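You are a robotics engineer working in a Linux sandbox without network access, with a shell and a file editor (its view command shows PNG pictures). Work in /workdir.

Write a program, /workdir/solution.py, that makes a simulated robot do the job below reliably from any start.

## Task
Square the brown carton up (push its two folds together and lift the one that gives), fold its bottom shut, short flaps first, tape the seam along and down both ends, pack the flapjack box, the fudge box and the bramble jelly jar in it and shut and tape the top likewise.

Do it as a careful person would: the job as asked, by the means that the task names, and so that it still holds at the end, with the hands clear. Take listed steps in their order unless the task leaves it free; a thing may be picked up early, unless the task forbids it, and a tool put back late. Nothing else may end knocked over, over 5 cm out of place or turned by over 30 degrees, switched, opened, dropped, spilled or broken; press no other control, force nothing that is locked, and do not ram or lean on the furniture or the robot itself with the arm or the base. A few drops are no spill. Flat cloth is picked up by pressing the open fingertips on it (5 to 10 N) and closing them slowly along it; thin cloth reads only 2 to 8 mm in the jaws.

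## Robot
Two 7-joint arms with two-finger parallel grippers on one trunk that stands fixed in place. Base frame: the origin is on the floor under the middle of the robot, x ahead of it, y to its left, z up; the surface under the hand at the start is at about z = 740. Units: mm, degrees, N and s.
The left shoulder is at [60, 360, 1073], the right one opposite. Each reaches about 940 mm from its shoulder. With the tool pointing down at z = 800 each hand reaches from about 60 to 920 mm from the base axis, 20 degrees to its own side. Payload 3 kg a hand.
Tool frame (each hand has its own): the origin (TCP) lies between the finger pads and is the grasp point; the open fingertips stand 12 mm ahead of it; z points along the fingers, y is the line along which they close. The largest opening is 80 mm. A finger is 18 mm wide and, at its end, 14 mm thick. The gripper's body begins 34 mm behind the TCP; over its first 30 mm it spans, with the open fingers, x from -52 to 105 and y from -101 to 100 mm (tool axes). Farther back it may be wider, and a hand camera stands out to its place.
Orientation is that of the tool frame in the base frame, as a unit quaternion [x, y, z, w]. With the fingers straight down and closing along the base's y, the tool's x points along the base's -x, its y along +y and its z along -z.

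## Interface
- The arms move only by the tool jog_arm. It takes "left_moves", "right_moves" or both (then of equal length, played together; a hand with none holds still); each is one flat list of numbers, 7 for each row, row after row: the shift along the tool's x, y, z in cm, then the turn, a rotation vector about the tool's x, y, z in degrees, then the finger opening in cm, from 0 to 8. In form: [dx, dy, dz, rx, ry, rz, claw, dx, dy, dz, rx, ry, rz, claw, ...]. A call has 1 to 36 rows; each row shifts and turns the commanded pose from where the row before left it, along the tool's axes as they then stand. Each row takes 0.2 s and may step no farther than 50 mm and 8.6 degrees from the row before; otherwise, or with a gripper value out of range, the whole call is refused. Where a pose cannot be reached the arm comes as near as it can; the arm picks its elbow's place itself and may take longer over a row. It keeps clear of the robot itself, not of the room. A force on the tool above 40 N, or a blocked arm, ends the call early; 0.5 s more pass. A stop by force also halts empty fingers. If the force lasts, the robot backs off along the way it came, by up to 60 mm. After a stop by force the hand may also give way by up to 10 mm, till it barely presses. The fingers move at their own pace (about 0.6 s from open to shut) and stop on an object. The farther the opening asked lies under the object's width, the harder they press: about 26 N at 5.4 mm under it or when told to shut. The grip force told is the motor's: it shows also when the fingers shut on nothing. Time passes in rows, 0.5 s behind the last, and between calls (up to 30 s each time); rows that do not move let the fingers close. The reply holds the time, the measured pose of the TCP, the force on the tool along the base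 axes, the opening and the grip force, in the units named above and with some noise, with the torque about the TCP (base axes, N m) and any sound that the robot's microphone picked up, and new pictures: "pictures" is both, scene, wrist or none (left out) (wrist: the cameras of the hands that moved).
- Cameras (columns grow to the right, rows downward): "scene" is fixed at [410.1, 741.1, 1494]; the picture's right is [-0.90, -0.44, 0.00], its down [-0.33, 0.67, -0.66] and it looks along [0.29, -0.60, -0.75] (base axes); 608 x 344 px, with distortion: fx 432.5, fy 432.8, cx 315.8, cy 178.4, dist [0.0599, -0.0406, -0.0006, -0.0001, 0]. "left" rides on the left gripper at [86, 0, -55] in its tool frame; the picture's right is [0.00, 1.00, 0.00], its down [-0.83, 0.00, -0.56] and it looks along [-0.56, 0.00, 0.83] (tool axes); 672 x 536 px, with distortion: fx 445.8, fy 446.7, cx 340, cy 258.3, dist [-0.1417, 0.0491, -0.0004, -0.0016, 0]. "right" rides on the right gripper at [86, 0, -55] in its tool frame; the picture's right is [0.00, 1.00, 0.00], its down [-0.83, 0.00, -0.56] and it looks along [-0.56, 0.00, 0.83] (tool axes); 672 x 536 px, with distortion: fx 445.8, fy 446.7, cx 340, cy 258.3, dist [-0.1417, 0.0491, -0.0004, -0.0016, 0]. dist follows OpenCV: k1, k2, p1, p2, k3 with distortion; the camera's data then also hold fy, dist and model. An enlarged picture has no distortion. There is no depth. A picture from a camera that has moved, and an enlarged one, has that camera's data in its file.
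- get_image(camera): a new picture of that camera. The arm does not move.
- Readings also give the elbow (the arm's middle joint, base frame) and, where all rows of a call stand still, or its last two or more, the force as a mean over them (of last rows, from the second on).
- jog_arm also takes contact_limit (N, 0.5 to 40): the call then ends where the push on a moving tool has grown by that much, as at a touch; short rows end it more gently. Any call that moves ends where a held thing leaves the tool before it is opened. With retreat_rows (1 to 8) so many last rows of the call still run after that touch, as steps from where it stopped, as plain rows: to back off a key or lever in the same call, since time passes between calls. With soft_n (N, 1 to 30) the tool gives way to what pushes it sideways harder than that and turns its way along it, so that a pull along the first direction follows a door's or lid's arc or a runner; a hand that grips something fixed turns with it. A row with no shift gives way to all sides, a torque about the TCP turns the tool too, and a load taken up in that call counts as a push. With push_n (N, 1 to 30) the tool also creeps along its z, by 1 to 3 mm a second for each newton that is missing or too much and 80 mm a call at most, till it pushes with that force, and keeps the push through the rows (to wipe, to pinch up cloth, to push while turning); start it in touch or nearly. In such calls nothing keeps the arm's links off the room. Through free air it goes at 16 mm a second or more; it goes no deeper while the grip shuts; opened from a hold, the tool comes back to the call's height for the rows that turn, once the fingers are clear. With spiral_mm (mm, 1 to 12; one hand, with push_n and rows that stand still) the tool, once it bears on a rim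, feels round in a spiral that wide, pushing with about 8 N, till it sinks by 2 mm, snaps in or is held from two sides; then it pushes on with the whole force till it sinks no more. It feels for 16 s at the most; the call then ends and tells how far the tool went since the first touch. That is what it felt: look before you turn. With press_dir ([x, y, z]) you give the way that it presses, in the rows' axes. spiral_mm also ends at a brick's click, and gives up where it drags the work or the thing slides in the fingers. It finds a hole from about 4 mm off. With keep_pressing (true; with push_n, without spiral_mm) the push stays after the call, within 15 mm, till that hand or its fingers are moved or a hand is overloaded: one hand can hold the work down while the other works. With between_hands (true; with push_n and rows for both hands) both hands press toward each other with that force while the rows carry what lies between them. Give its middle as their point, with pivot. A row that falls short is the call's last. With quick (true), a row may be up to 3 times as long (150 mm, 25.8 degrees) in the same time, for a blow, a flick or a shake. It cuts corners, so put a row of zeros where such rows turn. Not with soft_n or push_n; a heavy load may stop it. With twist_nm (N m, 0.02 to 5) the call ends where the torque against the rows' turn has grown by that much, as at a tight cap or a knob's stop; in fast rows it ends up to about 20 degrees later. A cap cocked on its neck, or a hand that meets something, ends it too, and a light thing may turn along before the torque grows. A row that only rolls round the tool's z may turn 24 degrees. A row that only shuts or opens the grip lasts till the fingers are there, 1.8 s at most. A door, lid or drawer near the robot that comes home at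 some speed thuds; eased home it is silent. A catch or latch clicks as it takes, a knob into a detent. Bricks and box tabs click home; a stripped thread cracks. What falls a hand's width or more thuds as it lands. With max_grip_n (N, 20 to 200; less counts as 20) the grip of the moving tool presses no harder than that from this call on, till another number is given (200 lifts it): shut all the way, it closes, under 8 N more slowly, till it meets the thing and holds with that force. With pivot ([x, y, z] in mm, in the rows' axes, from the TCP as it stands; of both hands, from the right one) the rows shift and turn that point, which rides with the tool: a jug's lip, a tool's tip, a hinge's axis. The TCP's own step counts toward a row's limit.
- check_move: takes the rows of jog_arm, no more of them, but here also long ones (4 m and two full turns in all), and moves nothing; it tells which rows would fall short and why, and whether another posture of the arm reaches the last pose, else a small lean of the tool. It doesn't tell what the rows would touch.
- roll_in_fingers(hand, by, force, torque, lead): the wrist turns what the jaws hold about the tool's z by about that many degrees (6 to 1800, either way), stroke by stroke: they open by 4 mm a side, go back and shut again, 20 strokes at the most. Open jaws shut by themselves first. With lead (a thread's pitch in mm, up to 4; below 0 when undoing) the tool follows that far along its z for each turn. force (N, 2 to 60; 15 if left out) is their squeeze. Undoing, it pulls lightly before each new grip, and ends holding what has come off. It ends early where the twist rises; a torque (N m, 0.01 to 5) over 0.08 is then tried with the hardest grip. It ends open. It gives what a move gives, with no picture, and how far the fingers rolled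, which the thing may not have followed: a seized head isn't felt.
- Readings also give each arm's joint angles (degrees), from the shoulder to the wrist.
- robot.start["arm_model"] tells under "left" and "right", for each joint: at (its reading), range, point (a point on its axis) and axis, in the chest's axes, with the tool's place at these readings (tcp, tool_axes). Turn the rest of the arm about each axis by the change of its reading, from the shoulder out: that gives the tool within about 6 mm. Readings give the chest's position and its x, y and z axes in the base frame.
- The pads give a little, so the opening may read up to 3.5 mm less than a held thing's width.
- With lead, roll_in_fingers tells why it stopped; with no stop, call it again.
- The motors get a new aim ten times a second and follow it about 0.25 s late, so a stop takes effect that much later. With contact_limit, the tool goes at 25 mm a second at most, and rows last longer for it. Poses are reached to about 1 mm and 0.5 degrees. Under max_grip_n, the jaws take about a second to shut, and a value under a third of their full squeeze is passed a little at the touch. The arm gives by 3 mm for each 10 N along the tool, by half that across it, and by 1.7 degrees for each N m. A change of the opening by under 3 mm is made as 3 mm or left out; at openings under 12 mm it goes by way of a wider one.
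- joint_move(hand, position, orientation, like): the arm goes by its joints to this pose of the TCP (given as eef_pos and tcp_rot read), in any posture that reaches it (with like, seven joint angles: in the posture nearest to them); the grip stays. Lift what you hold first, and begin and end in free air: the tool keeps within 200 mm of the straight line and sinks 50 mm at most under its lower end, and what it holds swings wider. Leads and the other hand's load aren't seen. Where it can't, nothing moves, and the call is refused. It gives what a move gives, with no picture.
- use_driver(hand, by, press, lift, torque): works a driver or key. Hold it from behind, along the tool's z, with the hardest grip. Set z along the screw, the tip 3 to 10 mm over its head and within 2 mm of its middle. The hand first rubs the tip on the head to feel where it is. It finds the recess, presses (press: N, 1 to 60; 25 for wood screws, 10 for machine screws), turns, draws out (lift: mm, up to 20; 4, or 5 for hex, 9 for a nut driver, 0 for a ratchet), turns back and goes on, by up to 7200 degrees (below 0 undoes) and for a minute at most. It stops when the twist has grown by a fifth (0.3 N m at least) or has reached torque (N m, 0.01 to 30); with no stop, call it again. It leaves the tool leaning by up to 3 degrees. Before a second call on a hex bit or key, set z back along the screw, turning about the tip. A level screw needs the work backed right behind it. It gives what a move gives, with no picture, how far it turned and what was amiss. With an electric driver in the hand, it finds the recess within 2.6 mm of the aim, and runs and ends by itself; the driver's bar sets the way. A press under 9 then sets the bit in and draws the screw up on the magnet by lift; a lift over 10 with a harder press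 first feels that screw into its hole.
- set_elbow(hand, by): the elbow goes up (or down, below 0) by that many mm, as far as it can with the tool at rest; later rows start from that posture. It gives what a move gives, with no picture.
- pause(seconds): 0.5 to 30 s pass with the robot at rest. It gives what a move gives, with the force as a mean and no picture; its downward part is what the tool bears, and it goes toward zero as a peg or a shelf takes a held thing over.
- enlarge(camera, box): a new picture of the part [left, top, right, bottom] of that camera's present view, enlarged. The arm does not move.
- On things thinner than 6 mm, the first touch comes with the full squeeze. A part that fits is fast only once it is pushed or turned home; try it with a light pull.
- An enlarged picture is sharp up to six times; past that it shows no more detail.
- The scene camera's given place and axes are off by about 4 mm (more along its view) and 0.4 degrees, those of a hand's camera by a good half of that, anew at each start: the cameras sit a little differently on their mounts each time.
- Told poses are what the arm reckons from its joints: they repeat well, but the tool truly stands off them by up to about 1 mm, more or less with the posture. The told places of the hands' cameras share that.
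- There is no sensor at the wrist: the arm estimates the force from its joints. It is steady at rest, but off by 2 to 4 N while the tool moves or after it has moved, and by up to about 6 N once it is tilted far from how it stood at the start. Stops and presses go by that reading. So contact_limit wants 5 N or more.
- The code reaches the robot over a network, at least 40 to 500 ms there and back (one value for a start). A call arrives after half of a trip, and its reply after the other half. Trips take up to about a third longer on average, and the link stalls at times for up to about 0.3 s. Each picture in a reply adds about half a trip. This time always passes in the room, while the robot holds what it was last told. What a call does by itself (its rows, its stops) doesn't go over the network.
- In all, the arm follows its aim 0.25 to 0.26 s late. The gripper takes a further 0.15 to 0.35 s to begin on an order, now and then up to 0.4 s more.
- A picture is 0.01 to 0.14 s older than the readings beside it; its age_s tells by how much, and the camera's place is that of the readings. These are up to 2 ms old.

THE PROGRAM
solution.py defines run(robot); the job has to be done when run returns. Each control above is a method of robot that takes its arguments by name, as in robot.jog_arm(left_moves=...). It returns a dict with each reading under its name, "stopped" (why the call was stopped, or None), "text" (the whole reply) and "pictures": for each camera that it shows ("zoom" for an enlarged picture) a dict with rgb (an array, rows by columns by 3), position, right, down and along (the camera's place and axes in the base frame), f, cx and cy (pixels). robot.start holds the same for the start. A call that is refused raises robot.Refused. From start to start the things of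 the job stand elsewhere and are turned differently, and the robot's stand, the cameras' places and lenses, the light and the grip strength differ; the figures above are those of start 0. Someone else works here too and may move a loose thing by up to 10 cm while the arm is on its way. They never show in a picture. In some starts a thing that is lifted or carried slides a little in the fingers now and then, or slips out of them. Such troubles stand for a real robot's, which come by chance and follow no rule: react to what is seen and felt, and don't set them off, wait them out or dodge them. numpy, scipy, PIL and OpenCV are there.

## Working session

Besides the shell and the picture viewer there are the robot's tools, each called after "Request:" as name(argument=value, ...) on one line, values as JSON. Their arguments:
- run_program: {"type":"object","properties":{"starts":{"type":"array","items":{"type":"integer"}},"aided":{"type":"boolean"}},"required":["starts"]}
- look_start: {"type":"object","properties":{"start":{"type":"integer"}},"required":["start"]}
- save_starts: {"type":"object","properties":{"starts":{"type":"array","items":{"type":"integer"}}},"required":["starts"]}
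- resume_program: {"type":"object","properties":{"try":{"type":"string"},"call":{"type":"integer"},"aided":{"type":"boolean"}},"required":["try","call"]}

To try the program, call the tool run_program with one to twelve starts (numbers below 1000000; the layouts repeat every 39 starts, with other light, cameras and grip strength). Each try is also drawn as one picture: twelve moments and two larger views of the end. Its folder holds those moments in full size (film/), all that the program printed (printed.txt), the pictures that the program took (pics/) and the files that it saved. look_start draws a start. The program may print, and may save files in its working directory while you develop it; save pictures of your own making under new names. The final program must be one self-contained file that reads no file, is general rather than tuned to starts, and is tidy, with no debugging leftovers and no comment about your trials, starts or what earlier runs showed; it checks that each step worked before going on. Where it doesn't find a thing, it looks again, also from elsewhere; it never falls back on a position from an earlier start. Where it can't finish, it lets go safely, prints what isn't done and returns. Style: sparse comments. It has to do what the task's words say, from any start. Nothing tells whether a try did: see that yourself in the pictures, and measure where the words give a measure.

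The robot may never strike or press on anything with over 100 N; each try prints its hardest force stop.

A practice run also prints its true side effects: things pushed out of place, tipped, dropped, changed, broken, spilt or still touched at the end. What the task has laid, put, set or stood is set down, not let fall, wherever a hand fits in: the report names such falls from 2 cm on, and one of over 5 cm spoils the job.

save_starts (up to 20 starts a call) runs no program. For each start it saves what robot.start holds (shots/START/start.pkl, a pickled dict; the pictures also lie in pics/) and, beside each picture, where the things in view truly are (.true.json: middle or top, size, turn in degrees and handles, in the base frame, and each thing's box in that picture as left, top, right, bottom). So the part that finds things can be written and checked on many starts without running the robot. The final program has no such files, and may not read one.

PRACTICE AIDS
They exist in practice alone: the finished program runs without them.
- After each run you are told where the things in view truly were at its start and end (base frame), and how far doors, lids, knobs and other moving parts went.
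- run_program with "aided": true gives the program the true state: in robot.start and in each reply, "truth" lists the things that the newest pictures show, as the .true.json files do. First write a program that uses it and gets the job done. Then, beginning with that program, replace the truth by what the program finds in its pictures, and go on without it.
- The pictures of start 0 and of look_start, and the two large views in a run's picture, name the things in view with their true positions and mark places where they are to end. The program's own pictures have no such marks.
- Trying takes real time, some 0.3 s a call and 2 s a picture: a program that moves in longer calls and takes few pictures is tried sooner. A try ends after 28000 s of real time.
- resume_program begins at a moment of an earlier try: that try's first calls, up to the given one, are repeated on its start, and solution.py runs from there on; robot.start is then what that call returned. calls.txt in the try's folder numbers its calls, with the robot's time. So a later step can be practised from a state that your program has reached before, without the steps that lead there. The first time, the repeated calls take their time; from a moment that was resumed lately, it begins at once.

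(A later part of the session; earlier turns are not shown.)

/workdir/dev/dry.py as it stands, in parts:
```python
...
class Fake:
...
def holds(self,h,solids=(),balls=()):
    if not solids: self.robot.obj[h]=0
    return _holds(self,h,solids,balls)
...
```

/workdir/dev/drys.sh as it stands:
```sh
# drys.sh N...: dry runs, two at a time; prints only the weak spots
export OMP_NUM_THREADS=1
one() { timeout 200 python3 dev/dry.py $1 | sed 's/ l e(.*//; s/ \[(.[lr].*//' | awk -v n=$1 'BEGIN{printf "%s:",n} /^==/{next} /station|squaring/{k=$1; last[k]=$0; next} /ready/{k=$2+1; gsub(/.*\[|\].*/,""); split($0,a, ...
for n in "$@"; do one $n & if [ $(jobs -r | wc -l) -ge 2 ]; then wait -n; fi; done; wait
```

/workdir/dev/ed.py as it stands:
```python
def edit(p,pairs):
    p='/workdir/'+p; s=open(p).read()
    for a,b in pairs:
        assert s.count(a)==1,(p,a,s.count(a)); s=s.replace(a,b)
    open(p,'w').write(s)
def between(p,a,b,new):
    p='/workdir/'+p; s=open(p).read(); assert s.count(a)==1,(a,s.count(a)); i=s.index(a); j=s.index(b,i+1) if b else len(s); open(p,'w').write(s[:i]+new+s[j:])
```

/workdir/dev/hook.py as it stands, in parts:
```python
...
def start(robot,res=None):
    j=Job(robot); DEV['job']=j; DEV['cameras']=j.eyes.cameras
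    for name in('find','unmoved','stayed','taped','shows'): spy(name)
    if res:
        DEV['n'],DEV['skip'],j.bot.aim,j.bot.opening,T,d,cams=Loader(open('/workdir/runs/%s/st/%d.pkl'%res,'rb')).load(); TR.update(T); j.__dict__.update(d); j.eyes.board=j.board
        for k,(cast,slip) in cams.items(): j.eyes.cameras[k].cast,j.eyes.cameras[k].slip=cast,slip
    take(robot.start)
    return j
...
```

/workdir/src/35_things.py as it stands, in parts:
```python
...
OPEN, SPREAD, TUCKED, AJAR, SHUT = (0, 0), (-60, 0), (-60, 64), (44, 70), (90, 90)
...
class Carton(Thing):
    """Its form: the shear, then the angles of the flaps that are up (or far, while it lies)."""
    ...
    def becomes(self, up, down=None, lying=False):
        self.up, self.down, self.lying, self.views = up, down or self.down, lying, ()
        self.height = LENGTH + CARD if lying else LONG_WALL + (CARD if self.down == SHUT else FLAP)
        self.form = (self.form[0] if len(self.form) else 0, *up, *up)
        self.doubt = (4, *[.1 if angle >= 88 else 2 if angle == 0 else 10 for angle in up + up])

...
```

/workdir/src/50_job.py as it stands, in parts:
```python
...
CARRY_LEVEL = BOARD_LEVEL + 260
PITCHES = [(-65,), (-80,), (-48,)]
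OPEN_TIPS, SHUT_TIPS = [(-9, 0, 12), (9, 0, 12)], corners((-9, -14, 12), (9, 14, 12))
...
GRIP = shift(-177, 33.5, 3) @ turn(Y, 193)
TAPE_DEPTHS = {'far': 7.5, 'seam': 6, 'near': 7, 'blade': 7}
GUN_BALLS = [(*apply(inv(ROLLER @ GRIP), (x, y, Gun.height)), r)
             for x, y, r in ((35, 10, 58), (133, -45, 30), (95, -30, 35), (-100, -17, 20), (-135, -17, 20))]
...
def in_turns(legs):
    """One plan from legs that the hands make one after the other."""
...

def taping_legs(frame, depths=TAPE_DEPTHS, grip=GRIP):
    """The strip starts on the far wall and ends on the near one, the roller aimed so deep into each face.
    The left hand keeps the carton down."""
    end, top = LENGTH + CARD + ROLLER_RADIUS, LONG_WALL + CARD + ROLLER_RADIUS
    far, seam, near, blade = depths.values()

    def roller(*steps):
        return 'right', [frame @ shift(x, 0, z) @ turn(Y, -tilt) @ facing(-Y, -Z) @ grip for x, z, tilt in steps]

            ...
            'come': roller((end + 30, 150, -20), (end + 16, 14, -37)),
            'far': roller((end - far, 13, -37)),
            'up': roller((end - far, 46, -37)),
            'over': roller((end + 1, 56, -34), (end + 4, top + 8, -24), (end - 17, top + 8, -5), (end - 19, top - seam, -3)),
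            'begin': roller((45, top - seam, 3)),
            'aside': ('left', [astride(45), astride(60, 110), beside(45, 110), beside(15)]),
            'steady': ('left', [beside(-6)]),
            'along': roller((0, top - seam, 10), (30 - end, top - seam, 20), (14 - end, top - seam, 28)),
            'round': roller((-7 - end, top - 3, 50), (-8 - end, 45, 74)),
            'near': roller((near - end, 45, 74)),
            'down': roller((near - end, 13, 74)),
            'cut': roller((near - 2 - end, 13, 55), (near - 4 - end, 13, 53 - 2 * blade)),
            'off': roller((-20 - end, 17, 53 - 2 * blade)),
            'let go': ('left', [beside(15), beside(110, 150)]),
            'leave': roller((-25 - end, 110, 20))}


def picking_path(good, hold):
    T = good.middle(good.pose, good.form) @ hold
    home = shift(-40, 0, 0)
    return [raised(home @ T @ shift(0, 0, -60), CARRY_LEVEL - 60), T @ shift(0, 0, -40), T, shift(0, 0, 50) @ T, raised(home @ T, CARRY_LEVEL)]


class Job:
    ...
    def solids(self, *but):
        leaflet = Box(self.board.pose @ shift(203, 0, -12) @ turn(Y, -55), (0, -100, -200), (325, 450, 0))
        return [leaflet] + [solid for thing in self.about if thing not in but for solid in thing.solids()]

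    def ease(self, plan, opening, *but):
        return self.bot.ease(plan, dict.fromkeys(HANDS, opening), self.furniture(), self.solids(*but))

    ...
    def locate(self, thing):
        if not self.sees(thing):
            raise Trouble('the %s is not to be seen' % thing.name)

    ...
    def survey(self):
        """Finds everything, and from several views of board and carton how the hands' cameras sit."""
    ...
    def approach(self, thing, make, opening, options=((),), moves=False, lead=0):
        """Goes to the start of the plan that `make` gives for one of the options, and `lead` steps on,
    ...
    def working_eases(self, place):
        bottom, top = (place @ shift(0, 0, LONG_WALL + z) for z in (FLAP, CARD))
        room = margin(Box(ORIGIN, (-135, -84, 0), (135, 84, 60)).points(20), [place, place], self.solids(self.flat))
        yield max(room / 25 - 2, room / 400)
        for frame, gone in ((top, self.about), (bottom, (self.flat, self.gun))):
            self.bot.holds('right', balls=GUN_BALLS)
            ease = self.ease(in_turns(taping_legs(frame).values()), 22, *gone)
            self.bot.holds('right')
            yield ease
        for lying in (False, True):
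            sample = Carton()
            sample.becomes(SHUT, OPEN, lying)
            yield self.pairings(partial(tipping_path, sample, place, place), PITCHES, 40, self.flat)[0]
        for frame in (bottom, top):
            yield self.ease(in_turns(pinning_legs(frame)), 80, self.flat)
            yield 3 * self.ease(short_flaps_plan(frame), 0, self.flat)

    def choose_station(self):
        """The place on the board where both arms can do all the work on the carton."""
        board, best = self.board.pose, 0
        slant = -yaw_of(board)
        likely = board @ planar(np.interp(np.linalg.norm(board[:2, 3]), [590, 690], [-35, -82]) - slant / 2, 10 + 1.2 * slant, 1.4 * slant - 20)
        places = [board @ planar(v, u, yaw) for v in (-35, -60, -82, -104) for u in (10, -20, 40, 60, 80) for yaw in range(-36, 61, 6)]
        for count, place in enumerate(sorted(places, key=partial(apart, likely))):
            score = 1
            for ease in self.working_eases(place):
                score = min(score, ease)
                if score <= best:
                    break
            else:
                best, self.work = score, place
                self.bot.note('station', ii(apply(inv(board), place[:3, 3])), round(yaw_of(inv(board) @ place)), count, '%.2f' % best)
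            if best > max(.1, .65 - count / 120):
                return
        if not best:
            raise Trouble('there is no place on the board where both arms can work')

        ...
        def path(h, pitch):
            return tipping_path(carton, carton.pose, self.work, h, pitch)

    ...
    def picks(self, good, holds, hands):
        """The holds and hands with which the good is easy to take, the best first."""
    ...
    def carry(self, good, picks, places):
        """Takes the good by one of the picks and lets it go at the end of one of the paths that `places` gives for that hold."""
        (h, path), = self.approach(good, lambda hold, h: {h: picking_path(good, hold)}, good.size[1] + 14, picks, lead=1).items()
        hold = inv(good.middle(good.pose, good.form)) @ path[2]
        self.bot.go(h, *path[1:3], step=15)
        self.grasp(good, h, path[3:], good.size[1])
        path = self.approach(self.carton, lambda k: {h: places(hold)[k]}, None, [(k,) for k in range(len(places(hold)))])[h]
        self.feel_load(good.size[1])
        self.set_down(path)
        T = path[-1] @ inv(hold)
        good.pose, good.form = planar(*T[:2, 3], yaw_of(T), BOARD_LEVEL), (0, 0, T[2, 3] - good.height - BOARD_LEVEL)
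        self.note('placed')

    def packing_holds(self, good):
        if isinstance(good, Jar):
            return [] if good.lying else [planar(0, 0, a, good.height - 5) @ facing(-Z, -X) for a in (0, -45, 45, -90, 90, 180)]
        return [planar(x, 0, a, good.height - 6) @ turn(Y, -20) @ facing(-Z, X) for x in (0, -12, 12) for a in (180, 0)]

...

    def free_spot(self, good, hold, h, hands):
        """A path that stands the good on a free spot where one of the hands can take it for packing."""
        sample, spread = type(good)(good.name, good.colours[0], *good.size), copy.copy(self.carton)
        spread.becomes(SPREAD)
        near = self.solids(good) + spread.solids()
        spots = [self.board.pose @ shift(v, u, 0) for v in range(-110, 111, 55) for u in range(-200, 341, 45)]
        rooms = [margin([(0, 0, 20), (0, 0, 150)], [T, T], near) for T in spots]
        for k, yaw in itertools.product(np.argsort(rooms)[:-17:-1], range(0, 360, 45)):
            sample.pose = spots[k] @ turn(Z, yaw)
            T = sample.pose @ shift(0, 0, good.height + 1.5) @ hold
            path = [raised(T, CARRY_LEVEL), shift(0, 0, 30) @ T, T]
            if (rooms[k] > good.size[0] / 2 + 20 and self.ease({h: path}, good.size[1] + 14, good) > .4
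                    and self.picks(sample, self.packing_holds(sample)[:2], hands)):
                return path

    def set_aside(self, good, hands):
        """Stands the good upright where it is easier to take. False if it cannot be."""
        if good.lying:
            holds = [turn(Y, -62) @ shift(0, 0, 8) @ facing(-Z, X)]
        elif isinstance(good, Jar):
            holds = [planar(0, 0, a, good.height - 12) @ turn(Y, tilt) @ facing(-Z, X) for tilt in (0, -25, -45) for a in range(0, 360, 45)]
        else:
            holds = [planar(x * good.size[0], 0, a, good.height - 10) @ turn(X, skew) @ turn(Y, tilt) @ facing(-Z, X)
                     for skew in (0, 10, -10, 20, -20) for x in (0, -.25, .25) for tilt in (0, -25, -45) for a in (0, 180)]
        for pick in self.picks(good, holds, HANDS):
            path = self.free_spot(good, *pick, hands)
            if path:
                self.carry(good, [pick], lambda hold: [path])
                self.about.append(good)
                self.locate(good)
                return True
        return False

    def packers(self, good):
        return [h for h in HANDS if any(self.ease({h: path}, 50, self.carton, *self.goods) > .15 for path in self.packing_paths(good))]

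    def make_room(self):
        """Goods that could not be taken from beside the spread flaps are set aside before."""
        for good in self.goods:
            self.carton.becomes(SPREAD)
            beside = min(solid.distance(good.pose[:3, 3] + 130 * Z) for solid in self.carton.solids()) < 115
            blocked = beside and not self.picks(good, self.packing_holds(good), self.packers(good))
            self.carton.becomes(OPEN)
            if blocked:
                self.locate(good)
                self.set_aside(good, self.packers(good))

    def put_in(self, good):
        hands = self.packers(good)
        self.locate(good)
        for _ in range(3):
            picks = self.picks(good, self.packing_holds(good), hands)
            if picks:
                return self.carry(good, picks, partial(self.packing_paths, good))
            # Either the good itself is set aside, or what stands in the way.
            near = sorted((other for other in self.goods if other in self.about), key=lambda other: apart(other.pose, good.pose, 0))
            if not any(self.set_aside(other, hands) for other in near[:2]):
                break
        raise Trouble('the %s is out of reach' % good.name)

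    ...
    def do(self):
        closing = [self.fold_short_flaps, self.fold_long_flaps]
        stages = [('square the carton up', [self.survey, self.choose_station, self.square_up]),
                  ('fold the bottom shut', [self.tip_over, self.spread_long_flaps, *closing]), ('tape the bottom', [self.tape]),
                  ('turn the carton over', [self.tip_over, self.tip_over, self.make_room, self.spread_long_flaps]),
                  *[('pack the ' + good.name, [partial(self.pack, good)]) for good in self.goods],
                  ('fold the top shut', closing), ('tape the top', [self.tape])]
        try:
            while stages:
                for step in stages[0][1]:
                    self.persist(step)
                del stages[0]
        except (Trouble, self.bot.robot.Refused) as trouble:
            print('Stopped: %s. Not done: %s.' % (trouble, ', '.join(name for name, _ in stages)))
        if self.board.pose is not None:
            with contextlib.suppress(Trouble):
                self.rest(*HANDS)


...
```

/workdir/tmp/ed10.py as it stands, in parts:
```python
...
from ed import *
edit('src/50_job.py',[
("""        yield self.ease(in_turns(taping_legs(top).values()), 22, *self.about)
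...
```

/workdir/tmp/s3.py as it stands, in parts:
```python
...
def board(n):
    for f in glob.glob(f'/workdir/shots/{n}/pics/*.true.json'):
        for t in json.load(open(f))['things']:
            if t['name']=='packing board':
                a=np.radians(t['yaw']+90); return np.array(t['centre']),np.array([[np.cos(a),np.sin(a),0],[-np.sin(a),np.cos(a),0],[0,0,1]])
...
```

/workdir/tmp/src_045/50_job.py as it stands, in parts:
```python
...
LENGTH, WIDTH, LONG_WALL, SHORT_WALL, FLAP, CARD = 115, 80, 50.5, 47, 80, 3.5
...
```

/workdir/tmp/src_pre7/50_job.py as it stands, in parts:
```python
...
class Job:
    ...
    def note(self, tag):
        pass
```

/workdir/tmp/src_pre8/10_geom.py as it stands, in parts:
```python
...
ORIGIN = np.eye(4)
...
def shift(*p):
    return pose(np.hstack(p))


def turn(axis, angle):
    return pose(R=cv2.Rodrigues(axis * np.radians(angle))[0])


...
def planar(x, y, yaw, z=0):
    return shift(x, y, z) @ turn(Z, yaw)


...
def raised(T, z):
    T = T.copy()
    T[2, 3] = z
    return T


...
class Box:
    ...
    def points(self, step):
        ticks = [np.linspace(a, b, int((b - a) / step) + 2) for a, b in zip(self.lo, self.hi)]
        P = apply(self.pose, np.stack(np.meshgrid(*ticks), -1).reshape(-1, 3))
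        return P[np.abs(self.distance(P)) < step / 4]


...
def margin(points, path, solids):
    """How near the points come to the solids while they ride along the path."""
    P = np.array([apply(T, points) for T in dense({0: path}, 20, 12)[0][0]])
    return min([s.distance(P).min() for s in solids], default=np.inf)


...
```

View /workdir/shots/31/pics/000_scene.png

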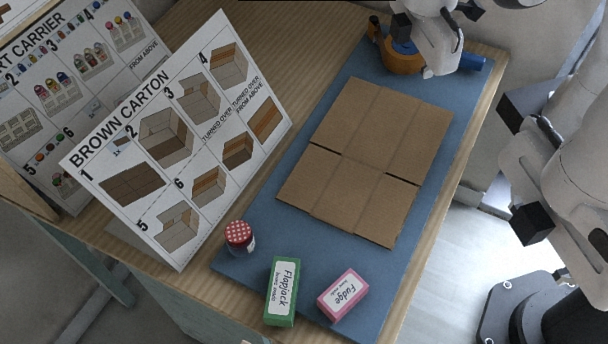

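```bash
cd /workdir; cat > tmp/b1.py <<'EOF'
import sys; US=[int(a) for a in sys.argv[2:]]; sys.argv=['x',sys.argv[1]]; N=int(sys.argv[1]); __name__='lib'
exec(open('/workdir/dev/dry.py').read())
j=start(Fake(N)); j.survey(); B=j.board.pose
for u in US:
  for v in (-104,-88):
    for yaw in range(48,73,6):
        e=list(j.working_eases(B@planar(v,u,yaw)))
        print('%4d %4d %3d '%(v,u,yaw),' '.join('%3d'%min(99,100*a) for a in e),flush=True)
EOF
export OMP_NUM_THREADS=1; echo "room top bottom tip tipL pinB shortB pinT shortT"; time (timeout 400 python3 tmp/b1.py 31 30 60 > tmp/o1.txt & timeout 400 python3 tmp/b1.py 31 90 120 > tmp/o2.txt; wait; paste tmp/o1.txt tmp/o2.txt)
```

```text
room top bottom tip tipL pinB shortB pinT shortT
-104   30  48   99   0   0  88  99   0  98   2  98	-104   90  48   11   0   0  99  99  58  98  31  98
-104   30  54   99   0   0  24  49   4  98   0  98	-104   90  54   11   0   0  66  78  39  98  17  98
-104   30  60   99   0   0   0   0   0  37   0  98	-104   90  60   13   0   0   6  30   1  98  11  98
-104   30  66   99   0   0   0   0   0  34   0  98	-104   90  66   40   0   0   0   0   0  30   0  98
-104   30  72   99   0   0   0   0   0  42   0  98	-104   90  72   69   0   0   0   0   0  53   9  98
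 -88   30  48   99   0   0  78  99  27  98  13  98	 -88   90  48   12   0   0  99  99  60  98  49  98
 -88   30  54   99   0   0  27  53  11  62   0  98	 -88   90  54   11   0   0  70  82  25  98  26  98
 -88   30  60   99   0   0   0   0   0  24   0  98	 -88   90  60   11   0   0   8  33   0  55  13  98
 -88   30  66   99   0   0   0   0   0  40   0  98	 -88   90  66   18   0   0   0   0   0  98  11  98
 -88   30  72   99   0   0   0   0   0  51   0  92	 -88   90  72   49   0   0   0   0   0  73   1  90
-104   60  48   99   0   0  96  99   0  98  23  98	-104  120  48    4  33   0  99  99  66  98  74  98
-104   60  54   99   0   0  45  71  18  98   0  98	-104  120  54    4   0   0  76  99  24  98  70  98
-104   60  60   99   0   0   0   8  15  98   0  98	-104  120  60    6   0   0  26  52   0  98  41  98
-104   60  66   99   0   0   0   0   0  29   0  98	-104  120  66    7   0   0   0   0   0  98  25  98
-104   60  72   99   0   0   0   0   0  56   0  98	-104  120  72    9   0   0   0   0   2  98  30  98
 -88   60  48   99   0   0  99  99  14  98  12  98	 -88  120  48    5   0   7  99  99  59  98  84  98
 -88   60  54   99   0   0  49  76   5  98   0  98	 -88  120  54    3   0   0  80  82  16  98  67  98
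 -88   60  60   99   0   0   0  11   0  45   0  98	 -88  120  60    4   0   0  29  55   0  98  15  98
 -88   60  66   99   0   0   0   0   0  45   0  98	 -88  120  66    6   0   0   0   0   0  98   7  98
 -88   60  72   99   0   0   0   0   0  37   0  98	 -88  120  72    8   0   0   0   0   0  98  38  98
real	0m37.086s
user	1m6.887s
sys	0m0.347s
```

```bash
cd /workdir; awk '/== 7/,0' runs/050_start60/log.txt | grep -v ready | cut -c1-130 | sed -n 1,42p; grep -h "tape gun 2" runs/050_*/log.txt | cut -c1-40 | head -20
```

```text
== 7 tape call 107 real 479 cpu 98
    109 e24 find tape gun ['0.6 0.93 123'] err(0.9,1.0,-0.2)  
    112 e25 confirm tape gun 0.6 1.1 1.00 73 0.7 74 err(1.0,1.2,-0.2)  
116 289s tape gun 21.8 20.8 l e(0,0,1) F(2,0,2) r e(-1,0,0) F(0,-2,-4) | br(-157,98,131) ba(-51,-26,131) 176.0 90 bbf=46 fbf=42 lb
    refused it found no way there; nothing moved
    121 e26 confirm carton 3.7 1.7 0.65 220 5.3 227 err(1.0,0.4,0.3)  
123 303s hold l e(-1,-1,8) F(3,-1,13) r e(0,0,0) F(2,-2,-3) | br(-157,98,131) ba(-51,-26,132) 176.0 90 bbf=85 fbf=86 lbf=90 lw=89 
124 305s come l e(-1,-1,8) F(0,0,0) r e(0,1,0) F(0,0,0) | br(-157,98,131) ba(-51,-26,132) 176.0 90 bbf=85 fbf=86 lbf=90 lw=89 rbf=
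125 307s deeper l e(-1,-1,8) F(0,1,0) r e(1,0,1) F(0,0,-1) | br(-157,98,131) ba(-51,-26,132) 176.0 90 bbf=85 fbf=86 lbf=90 lw=89 r
126 308s deeper l e(-1,-1,8) F(-1,1,0) r e(1,0,0) F(1,-1,-1) | br(-157,98,131) ba(-51,-26,132) 176.0 90 bbf=85 fbf=86 lbf=90 lw=89
127 308s deeper l e(-2,-1,8) F(-2,1,0) r e(1,0,1) F(2,-1,-1) | br(-157,97,132) ba(-51,-26,132) 176.0 90 bbf=85 btf=1 fbf=86 lbf=90
128 309s far l e(-2,-1,8) F(-2,2,0) r e(1,0,1) F(2,-1,-1) | br(-157,97,132) ba(-51,-26,132) 176.0 90 bbf=85 btf=1 fbf=86 lbf=90 lw
129 311s up l e(-2,-1,8) F(-2,1,0) r e(1,0,0) F(2,-2,0) | br(-157,97,132) ba(-51,-27,132) 176.0 90 bbf=85 btf=1 fbf=86 lbf=90 lw=8
130 316s over l e(-1,-1,7) F(0,0,-1) r e(0,0,0) F(-1,-1,-1) | br(-158,98,131) ba(-51,-26,132) 176.0 90 bbf=85 fbf=86 lbf=90 lw=89 
131 319s deeper l e(-1,-1,7) F(0,0,-1) r e(0,0,0) F(-2,-2,0) | br(-158,98,131) ba(-51,-26,132) 176.0 90 bbf=86 fbf=87 lbf=90 lw=89
132 320s deeper l e(-1,-1,7) F(0,0,-1) r e(0,0,1) F(-2,-2,1) | br(-158,98,131) ba(-51,-26,132) 176.0 90 bbf=86 fbf=87 lbf=90 lw=89
133 321s deeper l e(-1,-1,7) F(0,0,-2) r e(0,0,1) F(-2,-2,4) | br(-158,98,131) ba(-51,-26,131) 176.0 90 bbf=87 fbf=88 lbf=90 lw=89
134 322s deeper l e(-1,-1,5) F(0,1,-4) r e(1,0,2) F(-2,-3,8) | br(-158,98,131) ba(-51,-26,131) 176.0 90 bbf=88 fbf=90 lbf=90 lw=89
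135 322s begin l e(-1,-1,5) F(0,1,-4) r e(1,0,3) F(-2,-3,11) | br(-158,98,131) ba(-51,-26,131) 176.0 90 bbf=88 fbf=90 lbf=90 lw=89
138 334s along l e(0,1,4) F(-1,3,-4) r e(1,-1,2) F(-1,-1,5) | br(-152,92,131) ba(-50,-36,131) 174.0 90 bbf=47 btf=10 fbf=90 ftf=-6
  ! 139 swerve right (-79,-18,42,157,65,135,-2) (-75,-18,32,171,39,119,-67) (-32,-18,-15,172,39,115,-46) other (-3,67,69,96,-54,29
  ! 139 jog_arm  {'right hand out of reach, approached as far as the arm can': "row 21 (row 21: the arm would meet the robot's bod
139 340s TROUBLE a hand did not reach its place l e(0,1,7) F(0,2,-1) r e(0,0,0) F(13,4,13) | br(-152,92,131) ba(-50,-36,131) 174.0
  ! 140 jog_arm  {'the right upper arm leant on something, up to 18 N': ''}
  ! 141 jog_arm  {'the right upper arm leant on something, up to 20 N': ''}
    refused it found no way there; nothing moved
    refused it found no way there; nothing moved
  ! 144 joint_move  {'the right upper arm leant on something, up to 18 N': ''}
    refused it found no way there; nothing moved
  ! 146 jog_arm  {'the right upper arm leant on something, up to 13 N': ''}
  ! 147 joint_move  {'the right upper arm leant on something, up to 12 N': ''}
151 357s down l e(-1,0,1) F(2,-2,-11) r e(1,0,3) F(-3,1,10) | br(-155,97,131) ba(-53,-31,131) 174.0 90 bbf=46 fbf=47 lbf=88 lw=89 
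154 362s put back l e(-1,0,1) F(2,-1,-11) r e(-1,0,0) F(-2,-3,3) | br(-155,97,131) ba(-53,-31,131) 174.0 90 bbf=46 fbf=47 lbf=88 l
    156 e27 find tape gun ['0.5 0.94 121'] err(0.6,0.7,0.5) moved 33 
    159 e28 confirm tape gun 0.7 1.2 1.00 72 0.7 72 err(0.7,0.9,0.4)  
163 377s tape gun 21.8 21.2 l e(-1,0,1) F(0,0,-11) r e(0,0,0) F(-2,-4,-1) | br(-155,97,131) ba(-53,-31,131) 174.0 90 bbf=46 fbf=47
    NO 166 e29 confirm carton 2.0 2.6 0.11 36 107.5 190 err(-28.1,-47.5,-20.7)  
    168 e30 find carton ['0.7 0.65 226'] err(-0.9,-2.9,0.2) moved 73 (-1,45,70,46,79)
170 399s TROUBLE the arms have no way to their next move l e(0,-1,0) F(1,-1,-10) r e(0,0,0) F(-2,-3,0) | br(-204,123,131) ba(-60,4
175 408s down l e(0,-1,0) F(0,1,-11) r e(0,0,2) F(-4,-1,7) | br(-203,122,131) ba(-59,46,131) -163.0 90 bbf=46 fbf=47 lbf=88 lw=89 
178 413s put back l e(0,-1,0) F(-1,0,-12) r e(0,0,0) F(-3,-2,3) | br(-203,122,131) ba(-59,46,131) -163.0 90 bbf=46 fbf=47 lbf=88 l
    180 e31 find tape gun ['0.7 0.89 115'] err(0.7,1.5,0.7)  
92 241s tape gun 21.8 32.6 l e(0,0,0) F(
137 340s tape gun 21.8 32.4 l e(0,0,0) F
    110 e24 confirm tape gun 2.0 1.2 0.9
114 317s tape gun 21.9 37.7 l e(0,1,1) F
91 242s tape gun 21.8 40.8 l e(1,0,0) F(
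139 340s tape gun 21.8 41.2 l e(0,0,0) F
184 437s tape gun 21.8 41.3 l e(0,0,0) F
101 259s tape gun 21.8 33.6 l e(0,1,0) F
145 354s tape gun 21.8 33.8 l e(-1,1,0) 
189 449s tape gun 21.8 33.9 l e(1,0,0) F
116 289s tape gun 21.8 20.8 l e(0,0,1) F
163 377s tape gun 21.8 21.2 l e(-1,0,1) 
187 426s tape gun 21.8 20.9 l e(0,-1,0) 
101 242s tape gun 21.8 29.9 l e(0,0,0) F
274 577s tape gun 21.8 29.9 l e(0,0,1) F
116 326s tape gun 21.9 37.8 l e(0,0,1) F
164 438s tape gun 21.9 37.8 l e(0,0,1) F
208 540s tape gun 21.9 38.0 l e(0,0,0) F
```

```bash
cd /workdir; for d in runs/04[4-9]_* runs/05*; do g=$(grep -hE "^[0-9]+ [0-9]+s (tape gun|gun)" $d/log.txt 2>/dev/null | head -1 | cut -c1-36); [ -n "$g" ] && echo "$(basename $d) $g"; done | awk '{print $1,$(NF-3),$(NF-2),$(NF-1)}' | tr '\n' ';'; echo; grep -hE "s (far|up|near|down) l" runs/050_start{39,48,55,57,70,46}/log.txt | sed 's/l e.* r e/ r e/; s/|.*//' | tr '\n' ';' | cut -c1-3000
```

```text
044_start1 24.8 l e(1,0,1);044_start13 29.3 l e(0,0,0);044_start30 27.1 l e(1,0,0);046_start0 25.8 l e(1,1,1);046_start28 36.1 l e(0,0,0);046_start31 39.3 l e(0,1,1);046_start7 28.3 l e(0,0,0);050_start39 21.8 32.6 l;050_start46 21.9 37.7 l;050_start48 21.8 40.8 l;050_start57 21.8 33.6 l;050_start60 21.8 20.8 l;050_start67 21.8 29.9 l;050_start70 21.9 37.8 l;051_start60 21.8 20.7 l;
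99 256s far  r e(2,-3,1) F(7,-1,0) ;100 258s up  r e(1,-1,1) F(4,-2,-2) ;107 285s near  r e(-2,0,0) F(-8,1,0) ;108 287s down  r e(-2,-1,1) F(-7,1,0) ;117 306s down  r e(0,0,0) F(-5,3,-1) ;144 356s far  r e(2,-2,1) F(6,-2,-2) ;145 358s up  r e(2,-1,1) F(6,-3,-1) ;152 385s near  r e(-3,-1,0) F(-9,2,-1) ;153 387s down  r e(-3,-1,0) F(-6,1,1) ;161 405s down  r e(0,0,1) F(-4,2,0) ;100 257s far  r e(2,-1,2) F(7,-3,-2) ;101 259s up  r e(1,-2,1) F(6,-2,-3) ;108 287s near  r e(-3,0,0) F(-7,-1,0) ;109 288s down  r e(-3,0,0) F(-6,1,0) ;118 307s down  r e(-1,-1,0) F(0,-1,-1) ;148 358s far  r e(2,-2,1) F(7,-2,2) ;149 359s up  r e(1,-2,0) F(4,-2,1) ;156 386s near  r e(-2,-1,1) F(-8,1,2) ;157 388s down  r e(-2,0,1) F(-9,1,1) ;164 404s down  r e(2,0,1) F(-1,-1,2) ;193 455s far  r e(2,-2,1) F(8,-2,1) ;194 457s up  r e(2,-2,0) F(5,-3,0) ;201 484s near  r e(-2,-1,0) F(-6,-1,1) ;202 485s down  r e(-2,-1,0) F(-5,-1,2) ;209 501s down  r e(2,-1,1) F(1,-2,0) ;108 274s far  r e(1,-2,3) F(7,-2,1) ;109 276s up  r e(2,-1,1) F(5,0,-1) ;116 303s near  r e(-3,0,0) F(-9,5,1) ;117 304s down  r e(-3,0,1) F(-7,5,1) ;126 324s down  r e(-1,0,1) F(1,0,2) ;152 369s far  r e(2,-2,1) F(7,-2,-1) ;153 371s up  r e(1,-2,0) F(5,-2,-2) ;160 398s near  r e(-3,0,1) F(-8,2,-1) ;161 400s down  r e(-3,0,1) F(-5,3,0) ;169 416s down  r e(0,0,2) F(2,-2,4) ;196 466s down  r e(-3,1,1) F(0,0,7) ;123 342s far  r e(1,-1,1) F(6,-2,0) ;124 344s up  r e(1,1,1) F(5,-1,-1) ;134 375s near  r e(1,0,1) F(6,2,4) ;135 377s down  r e(2,-1,1) F(10,0,4) ;142 393s down  r e(3,-1,7) F(1,2,12) ;171 455s far  r e(2,0,1) F(7,1,1) ;172 457s up  r e(2,0,1) F(5,0,-1) ;182 488s near  r e(2,-1,1) F(4,4,5) ;183 490s down  r e(2,-1,0) F(9,0,5) ;190 506s down  r e(3,-2,6) F(1,3,13) ;196 519s down  r e(0,0,-5) F(1,0,2) ;215 556s far  r e(1,0,-2) F(7,0,0)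 ;216 558s up  r e(0,1,-3) F(6,-1,-1) ;226 589s near  r e(1,0,-5) F(6,4,1) ;227 591s down  r e(2,-1,-4) F(9,-1,2) ;234 607s down  r e(5,-4,4) F(3,2,14) ;121 335s far  r e(3,-3,1) F(8,-1,1) ;122 336s up  r e(2,-2,1) F(6,-2,0) ;129 365s near  r e(-4,0,1) F(-9,3,2) ;130 367s down  r e(-3,-1,1) F(-10,3,1) ;138 387s down  r e(0,0,1) F(0,2,1) ;199 533s down  r e(0,-1,0) F(1,-1,0) ;217 567s down  r e(0,-1,0) F(2,-1,-3) ;234 600s down  r e(0,0,0) F(2,0,-4) ;257 648s down  r e(0,-1,0) F(-1,1,-4) ;
```

```bash
cd /workdir; cat > tmp/ed11.py <<'EOF'
import sys; sys.path.insert(0,'/workdir/dev')
from ed import *
edit('src/50_job.py',[
("def taping_legs(frame, depths=TAPE_DEPTHS, grip=GRIP):","def taping_legs(frame, slant, depths=TAPE_DEPTHS, grip=GRIP):"),
("(-8 - end, 45, 74))","(-8 - end, 45, slant))"),
("roller((near - end, 45, 74))","roller((near - end, 45, slant))"),
("roller((near - end, 13, 74))","roller((near - end, 13, slant))"),
])
EOF
python3 tmp/ed11.py; sh dev/build.sh
cat > tmp/b1.py <<'EOF'
import sys; SL=int(sys.argv[2]); sys.argv=['x',sys.argv[1]]; N=int(sys.argv[1]); __name__='lib'
exec(open('/workdir/dev/dry.py').read())
j=start(Fake(N)); j.survey(); B=j.board.pose
j.bot.holds('right',balls=GUN_BALLS)
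for v in (-104,-85):
  for u in (20,40,60,80,100,120):
    row=[]
    for yaw in range(24,61,6):
        place=B@planar(v,u,yaw)
        row.append('%2d/%2d'%tuple(min(99,100*j.ease(in_turns(taping_legs(place@shift(0,0,LONG_WALL+z),SL).values()),22,*j.about)) for z in (CARD,FLAP)))
    print('%4d %4d  '%(v,u),'  '.join(row),flush=True)
EOF
export OMP_NUM_THREADS=1; time (timeout 400 python3 tmp/b1.py 31 62 > tmp/o1.txt & timeout 400 python3 tmp/b1.py 31 56 > tmp/o2.txt; wait; paste tmp/o1.txt tmp/o2.txt)
```

```text
-104   20    0/ 0   0/ 0   0/ 0   0/ 0   0/ 0   0/ 0   0/ 0	-104   20    0/ 0   0/ 0   0/ 0   0/ 0   0/ 0   0/ 0   0/ 0
-104   40    0/ 0   0/ 0   0/ 0   0/ 0   0/ 0   0/ 0   0/ 0	-104   40    0/ 0   0/ 0   2/ 0   0/ 0   0/ 0   0/ 0   0/ 0
-104   60    0/ 0   0/ 0   3/ 0   2/ 0   0/ 0   0/ 0   0/ 0	-104   60    0/ 0   0/ 0  13/ 0   0/ 0   0/ 0   0/ 0   0/ 0
-104   80    0/ 0   0/ 0  11/ 0  42/ 0   0/ 0   0/ 0   0/ 0	-104   80    0/ 0   0/ 0  21/ 0  39/13   0/ 0   0/ 0   0/ 0
-104  100    0/ 0   0/ 0  20/ 0  42/12  21/ 0   0/ 0   0/ 0	-104  100    0/ 0   0/ 0  34/11  42/48  20/45   0/ 2   0/ 0
-104  120    0/ 0   0/ 0  32/ 2  42/48  43/26   0/ 0   0/ 0	-104  120    0/ 0   0/ 0  46/18  42/48  43/48   0/ 0   0/ 0
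 -85   20    0/ 0   0/ 0   0/ 0   0/ 0   0/ 0   0/ 0   0/ 0	 -85   20    0/ 0   0/ 0   0/ 0   0/ 0   0/ 0   0/ 0   0/ 0
 -85   40    0/ 0   0/ 0   0/ 0   0/ 0   0/ 0   0/ 0   0/ 0	 -85   40    0/ 0   0/ 0   0/ 0   0/ 0   0/ 0   0/ 0   0/ 0
 -85   60    0/ 0   0/ 0   0/ 0   0/ 0   0/ 0   0/ 0   0/ 0	 -85   60    0/ 0   0/ 0   0/18   0/ 0   0/ 0   0/ 0   0/ 0
 -85   80    0/ 0   0/ 0   0/ 2   0/ 0   0/ 0   0/ 0   0/ 0	 -85   80    0/ 0   5/ 0   0/26   0/27   0/ 0   0/ 0   0/ 0
 -85  100    0/ 0   0/ 0   0/14   0/22   0/ 0   0/ 0   0/ 0	 -85  100    0/ 0  12/ 0   0/46   0/48   0/43   0/ 0   0/ 0
 -85  120    0/ 0  17/ 0   0/42   0/48   0/26   0/ 0   0/ 0	 -85  120    0/ 0  17/ 0   0/48   0/48   0/48   0/ 0   0/ 0
real	0m28.851s
user	0m52.522s
sys	0m0.581s
```

```bash
cd /workdir; cat > tmp/b1.py <<'EOF'
import sys; SL=int(sys.argv[2]); sys.argv=['x',sys.argv[1]]; N=int(sys.argv[1]); __name__='lib'
exec(open('/workdir/dev/dry.py').read())
j=start(Fake(N)); j.survey(); B=j.board.pose
_t=taping_legs; taping_legs=lambda f:_t(f,SL)
for v in (-85,-70,-55,-40):
  for u in (60,80,100):
    for yaw in (24,30,36,42):
        g=j.working_eases(B@planar(v,u,yaw)); e=[next(g) for _ in range(3)]
        if e[2]>.1:
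            e+=list(g); print('%4d %4d %3d '%(v,u,yaw),' '.join('%3d'%min(99,100*a) for a in e),flush=True)
EOF
export OMP_NUM_THREADS=1; echo "room top bottom tip tipL pinB shortB pinT shortT"; time for n in 14 21; do timeout 400 python3 tmp/b1.py $n 74 > tmp/o1.txt & timeout 400 python3 tmp/b1.py $n 62 > tmp/o2.txt; wait; echo $n; cat tmp/o1.txt; echo; cat tmp/o2.txt; done
```

```text
room top bottom tip tipL pinB shortB pinT shortT
14
 -55  100  36   12   0  16  99  56   0  98  42  98
 -40  100  30   43   0  10  99  76   0  98   0  98
 -40  100  36   13   0  21  99  95   0  98   0  98

 -70  100  36   12   0  23  99  72  45  98  57  98
 -55  100  36   12   0  48  99  56   0  98  42  98
 -55  100  42   11   0  19  99  99   0  98  50  98
 -40   80  36   89   0  10  99  99   0  98   0  98
 -40  100  30   43   0  35  99  76   0  98   0  98
 -40  100  36   13   0  22  99  95   0  98   0  98
 -40  100  42   11   0  13  99  76   0  98   0  98
21
 -85  100  36   11   0  10  99  99  68  98  60  98
 -85  100  42    8   0  21  99  99  62  98  67  98
 -70   80  36   51   0  18  99  99   0  98  54  98
 -70  100  36   12   0  29  99  99   0  98  75  98
 -70  100  42   11   0  22  99  99  50  98  66  98
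 -55   80  36   12   0  48  99  99   0  98   0  98
 -55   80  42   20   0  11  99  99   0  98   0  98
 -55  100  36    9   0  48  99  99   0  98   0  98
 -55  100  42   10   0  48  99  99   0  98  22  98
 -40   60  36   12   0  12  99  99   0  98   0  98
 -40   80  30    7   0  20  99  99   0  98   0  98
 -40   80  36    9   0  22  99  99   0  98   0  98
 -40  100  30    5   0  30  99  46   0  98   0  98
 -40  100  36    6   0  22  99  74   0  98   0  98
 -40  100  42    7   0  13  99  82   0  98   0  98

 -85   80  36   44   0  15  99  99  66  98  50  98
 -85  100  36   11   0  34  99  99  68  98  60  98
 -85  100  42    8   0  48  99  99  62  98  67  98
 -70   60  36   99   0  29  99  99   0  98  34  98
 -70   80  36   51   0  48  99  99   0  98  54  98
 -70   80  42   41   0  29  99  99  14  98  57  98
 -70  100  36   12   0  48  99  99   0  98  75  98
 -70  100  42   11   0  48  99  99  50  98  66  98
 -55   60  36   50   0  33  99  99   0  98   0  98
 -55   80  30   11   0  15  99  82   0  98   0  98
 -55   80  36   12   0  48  99  99   0  98   0  98
 -55   80  42   20   0  26  99  99   0  98   0  98
 -55  100  30    8   0  24  99  76   0  98   0  98
 -55  100  36    9   0  48  99  99   0  98   0  98
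 -55  100  42   10   0  48  99  99   0  98  22  98
 -40   60  30   10   0  37  99  99   0  98   0  98
 -40   60  36   12   0  22  99  99   0  98   0  98
 -40   80  30    7   0  41  99  99   0  98   0  98
 -40   80  36    9   0  22  99  99   0  98   0  98
 -40   80  42   11   0  13  99  99   0  98   0  98
 -40  100  30    5   0  41  99  46   0  98   0  98
 -40  100  36    6   0  22  99  74   0  98   0  98
 -40  100  42    7   0  13  99  82   0  98   0  98
real	0m54.712s
user	1m32.623s
sys	0m1.959s
```

```bash
cd /workdir; cat > tmp/b1.py <<'EOF'
import sys; SL=int(sys.argv[2]); sys.argv=['x',sys.argv[1]]; N=int(sys.argv[1]); __name__='lib'
exec(open('/workdir/dev/dry.py').read())
j=start(Fake(N)); j.survey(); B=j.board.pose
_t=taping_legs; taping_legs=lambda f:_t(f,SL)
R=[]
for v in (-104,-90,-76):
  for u in (70,85,100,115,130,145):
    for yaw in (30,36,42,48):
        g=j.working_eases(B@planar(v,u,yaw)); e=[next(g) for _ in range(3)]
        if e[2]>.15:
            e+=list(g); room=400*e[0] if e[0]<.134 else (e[0]+2)*25
            if min(e[2:])>.15: R.append((room,v,u,yaw,e))
R.sort(key=lambda r:-r[0]); best=0
for room,v,u,yaw,e in R:
    s=min(e[2:])+(e[1]>.2)
    if s>best+.05: best=s; print(N,'room %3d %4d %4d %3d '%(room,v,u,yaw),' '.join('%3d'%min(99,100*a) for a in e[1:]),flush=True)
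EOF
export OMP_NUM_THREADS=1; echo "top bottom tip tipL pinB shortB pinT shortT"; time for n in 14 22 38; do timeout 400 python3 tmp/b1.py $n 64 > tmp/o1.txt & timeout 400 python3 tmp/b1.py $((n==14?21:n==22?23:31)) 64 > tmp/o2.txt; wait; cat tmp/o1.txt tmp/o2.txt; done
```

```text
top bottom tip tipL pinB shortB pinT shortT
14 room  35  -76  130  42    0  39  99  42  71  98  68  98
14 room  24  -76  145  42    0  48  99  52  72  98  91  98
14 room  23 -104  130  42   42  31  99  99  95  98  78  98
14 room  11 -104  145  42   42  39  99  99  87  98  85  98
21 room  73  -76   70  36    0  23  99  99  39  98  47  98
21 room  63  -76   85  36    0  32  99  99  54  98  55  98
21 room  50  -76  100  36    0  39  99  99  68  98  78  98
21 room  41  -76  100  42    0  48  99  99  67  98  50  98
21 room  23 -104  100  42   42  44  99  99  74  98  84  98
22 room  46  -90  115  42    4  17  99  99  98  98  81  98
22 room  42  -76  115  42    0  28  99  31  55  98  69  98
22 room  37 -104  115  42   42  17  99  99  82  98  72  98
22 room  26 -104  130  42   42  42  99  99  82  98  88  98
22 room  16 -104  145  42   42  48  99  99  99  98  99  98
23 room  31  -76   85  36    0  22  99  99  50  98  52  98
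23 room  16 -104  115  42   42  41  99  99  68  98  83  98
23 room  10 -104  130  42   42  48  99  99  84  98  99  98
38 room  24  -76  100  42    0  48  99  99  40  98  64  98
38 room  16  -90  100  42    4  48  99  99  88  98  79  98
38 room   5 -104  100  42   42  28  99  99  60  98  79  98
38 room  -1 -104  115  42   42  37  99  99  93  98  76  98
38 room  -7 -104  130  42   42  48  99  99  99  98  90  98
31 room  84  -76   85  36    0  19  99  99  17  98  54  98
31 room  72  -76  100  36    0  27  99  99  74  98  77  98
31 room  60  -76  115  36    0  36  99  99  85  98  86  98
31 room  48  -76  115  42    0  48  99  99  59  98  79  98
31 room  30 -104  115  42   42  43  99  98  62  98  83  98
real	3m39.210s
user	6m9.939s
sys	0m4.322s
```

```bash
cd /workdir; cat > tmp/ed12.py <<'EOF'
import sys; sys.path.insert(0,'/workdir/dev')
from ed import *
J='src/50_job.py'
edit(J,[
("def taping_legs(frame, slant, depths=TAPE_DEPTHS, grip=GRIP):","def taping_legs(frame, depths=TAPE_DEPTHS, grip=GRIP):"),
("(-8 - end, 45, slant))","(-8 - end, 45, 64))"),
("roller((near - end, 45, slant))","roller((near - end, 45, 64))"),
("roller((near - end, 13, slant))","roller((near - end, 13, 64))"),
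("roller((near - 2 - end, 13, 55),","roller((near - 2 - end, 13, 52),"),
("""        room = margin(Box(ORIGIN, (-135, -84, 0), (135, 84, 60)).points(20), [place, place], self.solids(self.flat))
        yield max(room / 25 - 2, room / 400)
""","""        yield np.interp(margin(FOOTPRINT, [place, place], self.solids(self.flat, *self.goods)), [5, 40], [0, 1])
        yield np.interp(margin(FOOTPRINT, [place, place], self.solids(self.flat)), [-30, 30, 50, 75], [.1, .4, .45, 1])
"""),
("10 + 1.2 * slant,","10 + 2.3 * slant,"),
("for u in (10, -20, 40, 60, 80) for yaw","for u in (10, -20, 40, 70, 100, 115, 130) for yaw"),
("PITCHES = [","FOOTPRINT = Box(ORIGIN, (-135, -84, 0), (135, 84, 60)).points(20)\nPITCHES = ["),
("path = self.approach(self.carton, lambda k:","path = self.approach(self.about[0], lambda k:"),
("[self.survey, self.choose_station, self.square_up]","[self.survey, self.choose_station, self.make_room, self.square_up]"),
])
between(J,"    def free_spot(self","    def set_aside(",'''    @contextlib.contextmanager
    def foreseeing(self):
        """Within this, the carton is taken to stand at the place of work, ready to be packed."""
        real, self.carton = (self.about[0], self.carton), Carton()
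        self.about[0], self.carton.pose = self.carton, self.work
        self.carton.becomes(SPREAD, SHUT)
        try:
            yield
        finally:
            self.about[0], self.carton = real

    def free_spot(self, good, hold, h, hands):
        """A path that stands the good on a free spot where one of the hands can take it for packing."""
        sample = type(good)(good.name, good.colours[0], *good.size)
        with self.foreseeing():
            near = self.carton.solids() + [Box(self.work, FOOTPRINT.min(0) - 15, FOOTPRINT.max(0) + 15)]
        near += self.solids(good)
        spots = [self.board.pose @ shift(v, u, 0) for v in range(-130, 131, 65) for u in range(-180, 361, 45)]
        rooms = [margin([(0, 0, 5), (0, 0, 150)], [T, T], near) for T in spots]
        for k, yaw in itertools.product(np.argsort(rooms)[:-17:-1], range(0, 360, 45)):
            sample.pose = spots[k] @ turn(Z, yaw)
            T = sample.pose @ shift(0, 0, good.height + 1.5) @ hold
            path = [raised(T, CARRY_LEVEL), shift(0, 0, 30) @ T, T]
            if margin(sample.solids()[0].points(15), [ORIGIN] * 2, near) > 18 and self.ease({h: path}, good.size[1] + 14, good) > .4:
                with self.foreseeing():
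                    if any(self.ease({hand: picking_path(sample, grip)}, good.size[1] + 14, good) > .3
                           for hand in hands for grip in self.packing_holds(sample)[:2]):
                        return path

''')
between(J,"    def make_room(self):","    def put_in(",'''    def make_room(self):
        """Goods that are in the carton's way, or could not be taken from beside its spread flaps, are set aside."""
        for good in self.goods:
            room = margin(FOOTPRINT, [self.work] * 2, good.solids())
            if room < 170:
                with self.foreseeing():
                    hands = self.packers(good)
                    blocked = room < 20 or not (good.lying or self.picks(good, self.packing_holds(good), hands))
                self.bot.note('room', good.name, round(room), hands, blocked)
                if blocked:
                    self.locate(good)
                    self.set_aside(good, hands)

''')
EOF
python3 tmp/ed12.py; sh dev/build.sh; time W=600 bash dev/drys.sh 14 21 22 23 31 38
```

```text
14: room flapjack box 56 ['left', 'right'] False room fudge box 24 ['left', 'right'] True room bramble jelly jar 154 ['right'] False pressed lift[ 0.19 ] squared[ gap54/37 ] slid slid 0.0 hold[ 0.25 ] room flapjack box 56 ['left', 'right'] False room fudge box 61 ['left', 'right'] False room bramble jelly jar 154 ['right'] False flapjack[ 0.0 ] down[ 0.0 0.29 ] bramble[ 0.0 0.0 ] slid 0.0 (331,37s) | station (-104,130,0) 42 4 0.31 squaring -75 -48 (-120,115,0) ('right',) 15 1.00 0.37
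21: room flapjack box 135 ['left', 'right'] True flapjack[ 0.0 ] room fudge box 23 ['left', 'right'] True fudge[ 0.0 ] room bramble jelly jar 78 ['right'] False pressed lift[ 0.0 ] slid slid 0.0 room flapjack box 82 ['left', 'right'] False room fudge box 100 ['left', 'right'] False room bramble jelly jar 78 ['right'] False flapjack[ 0.0 ] fudge[ 0.0 ] bramble[ 0.0 0.0 ] slid 0.0 (355,47s) | station (-104,100,0) 42 2 0.37 squaring -75 -15 (-120,115,0) () 15 1.00 0.70
22: room flapjack box 40 ['left', 'right'] True flapjack[ 0.0 ] room fudge box 26 ['left', 'right'] True fudge[ 0.0 0.0 0.0 ] room bramble jelly jar 111 ['right'] False pressed slid slid 0.0 room flapjack box 118 ['left', 'right'] False room fudge box 61 ['left', 'right'] False room bramble jelly jar 111 ['right'] False flapjack[ 0.0 0.0 ] down[ 0.0 ] bramble[ 0.0 0.0 ] slid 0.0 (352,52s) | station (-104,130,0) 42 3 0.38 squaring -75 -48 (-120,115,0) ('right',) 15 1.00 0.39
23: room flapjack box 17 ['left', 'right'] True room fudge box 42 ['left', 'right'] True room bramble jelly jar 111 ['right'] False pressed slid slid 0.0 room flapjack box 17 ['left', 'right'] True room fudge box 90 ['left', 'right'] False room bramble jelly jar 111 ['right'] False bramble[ 0.06 ] flapjack[ 0.0 0.0 ] fudge[ 0.0 ] bramble[ 0.0 0.0 ] slid 0.0 (352,45s) | station (-104,115,0) 42 0 0.33 squaring -75 -15 (-120,115,0) () 15 1.00 0.56
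38: room flapjack box 133 ['left', 'right'] False room fudge box 5 ['left', 'right'] True room bramble jelly jar 93 ['right'] False pressed lift[ 0.0 0.06 ] slid slid 0.0 hold[ 0.28 ] room flapjack box 133 ['left', 'right'] False room fudge box 100 ['left', 'right'] False room bramble jelly jar 93 ['right'] False flapjack[ 0.0 0.0 ] fudge[ 0.0 ] bramble[ 0.0 0.0 ] slid 0.0 (335,33s) | station (-104,100,0) 42 1 0.28 squaring -75 -33 (-104,100,0) () 15 1.00 0.69
31: room flapjack box 90 ['left', 'right'] False room fudge box 30 ['left', 'right'] True fudge[ 0.0 ] room bramble jelly jar 164 ['right'] True bramble[ 0.0 0.0 0.0 ] pressed[ 0.0 0.0 ] pressed slid slid 0.0 room flapjack box 90 ['left', 'right'] False room fudge box 90 ['left', 'right'] False room bramble jelly jar 147 ['right'] False flapjack[ 0.0 0.28 ] fudge[ 0.0 ] bramble[ 0.0 0.0 ] slid 0.0 (353,40s) | station (-104,115,0) 42 0 0.40 squaring -75 -48 (-120,115,0) ('right',) 15 1.22 0.53
real	2m10.244s
user	4m13.017s
sys	0m0.891s
```

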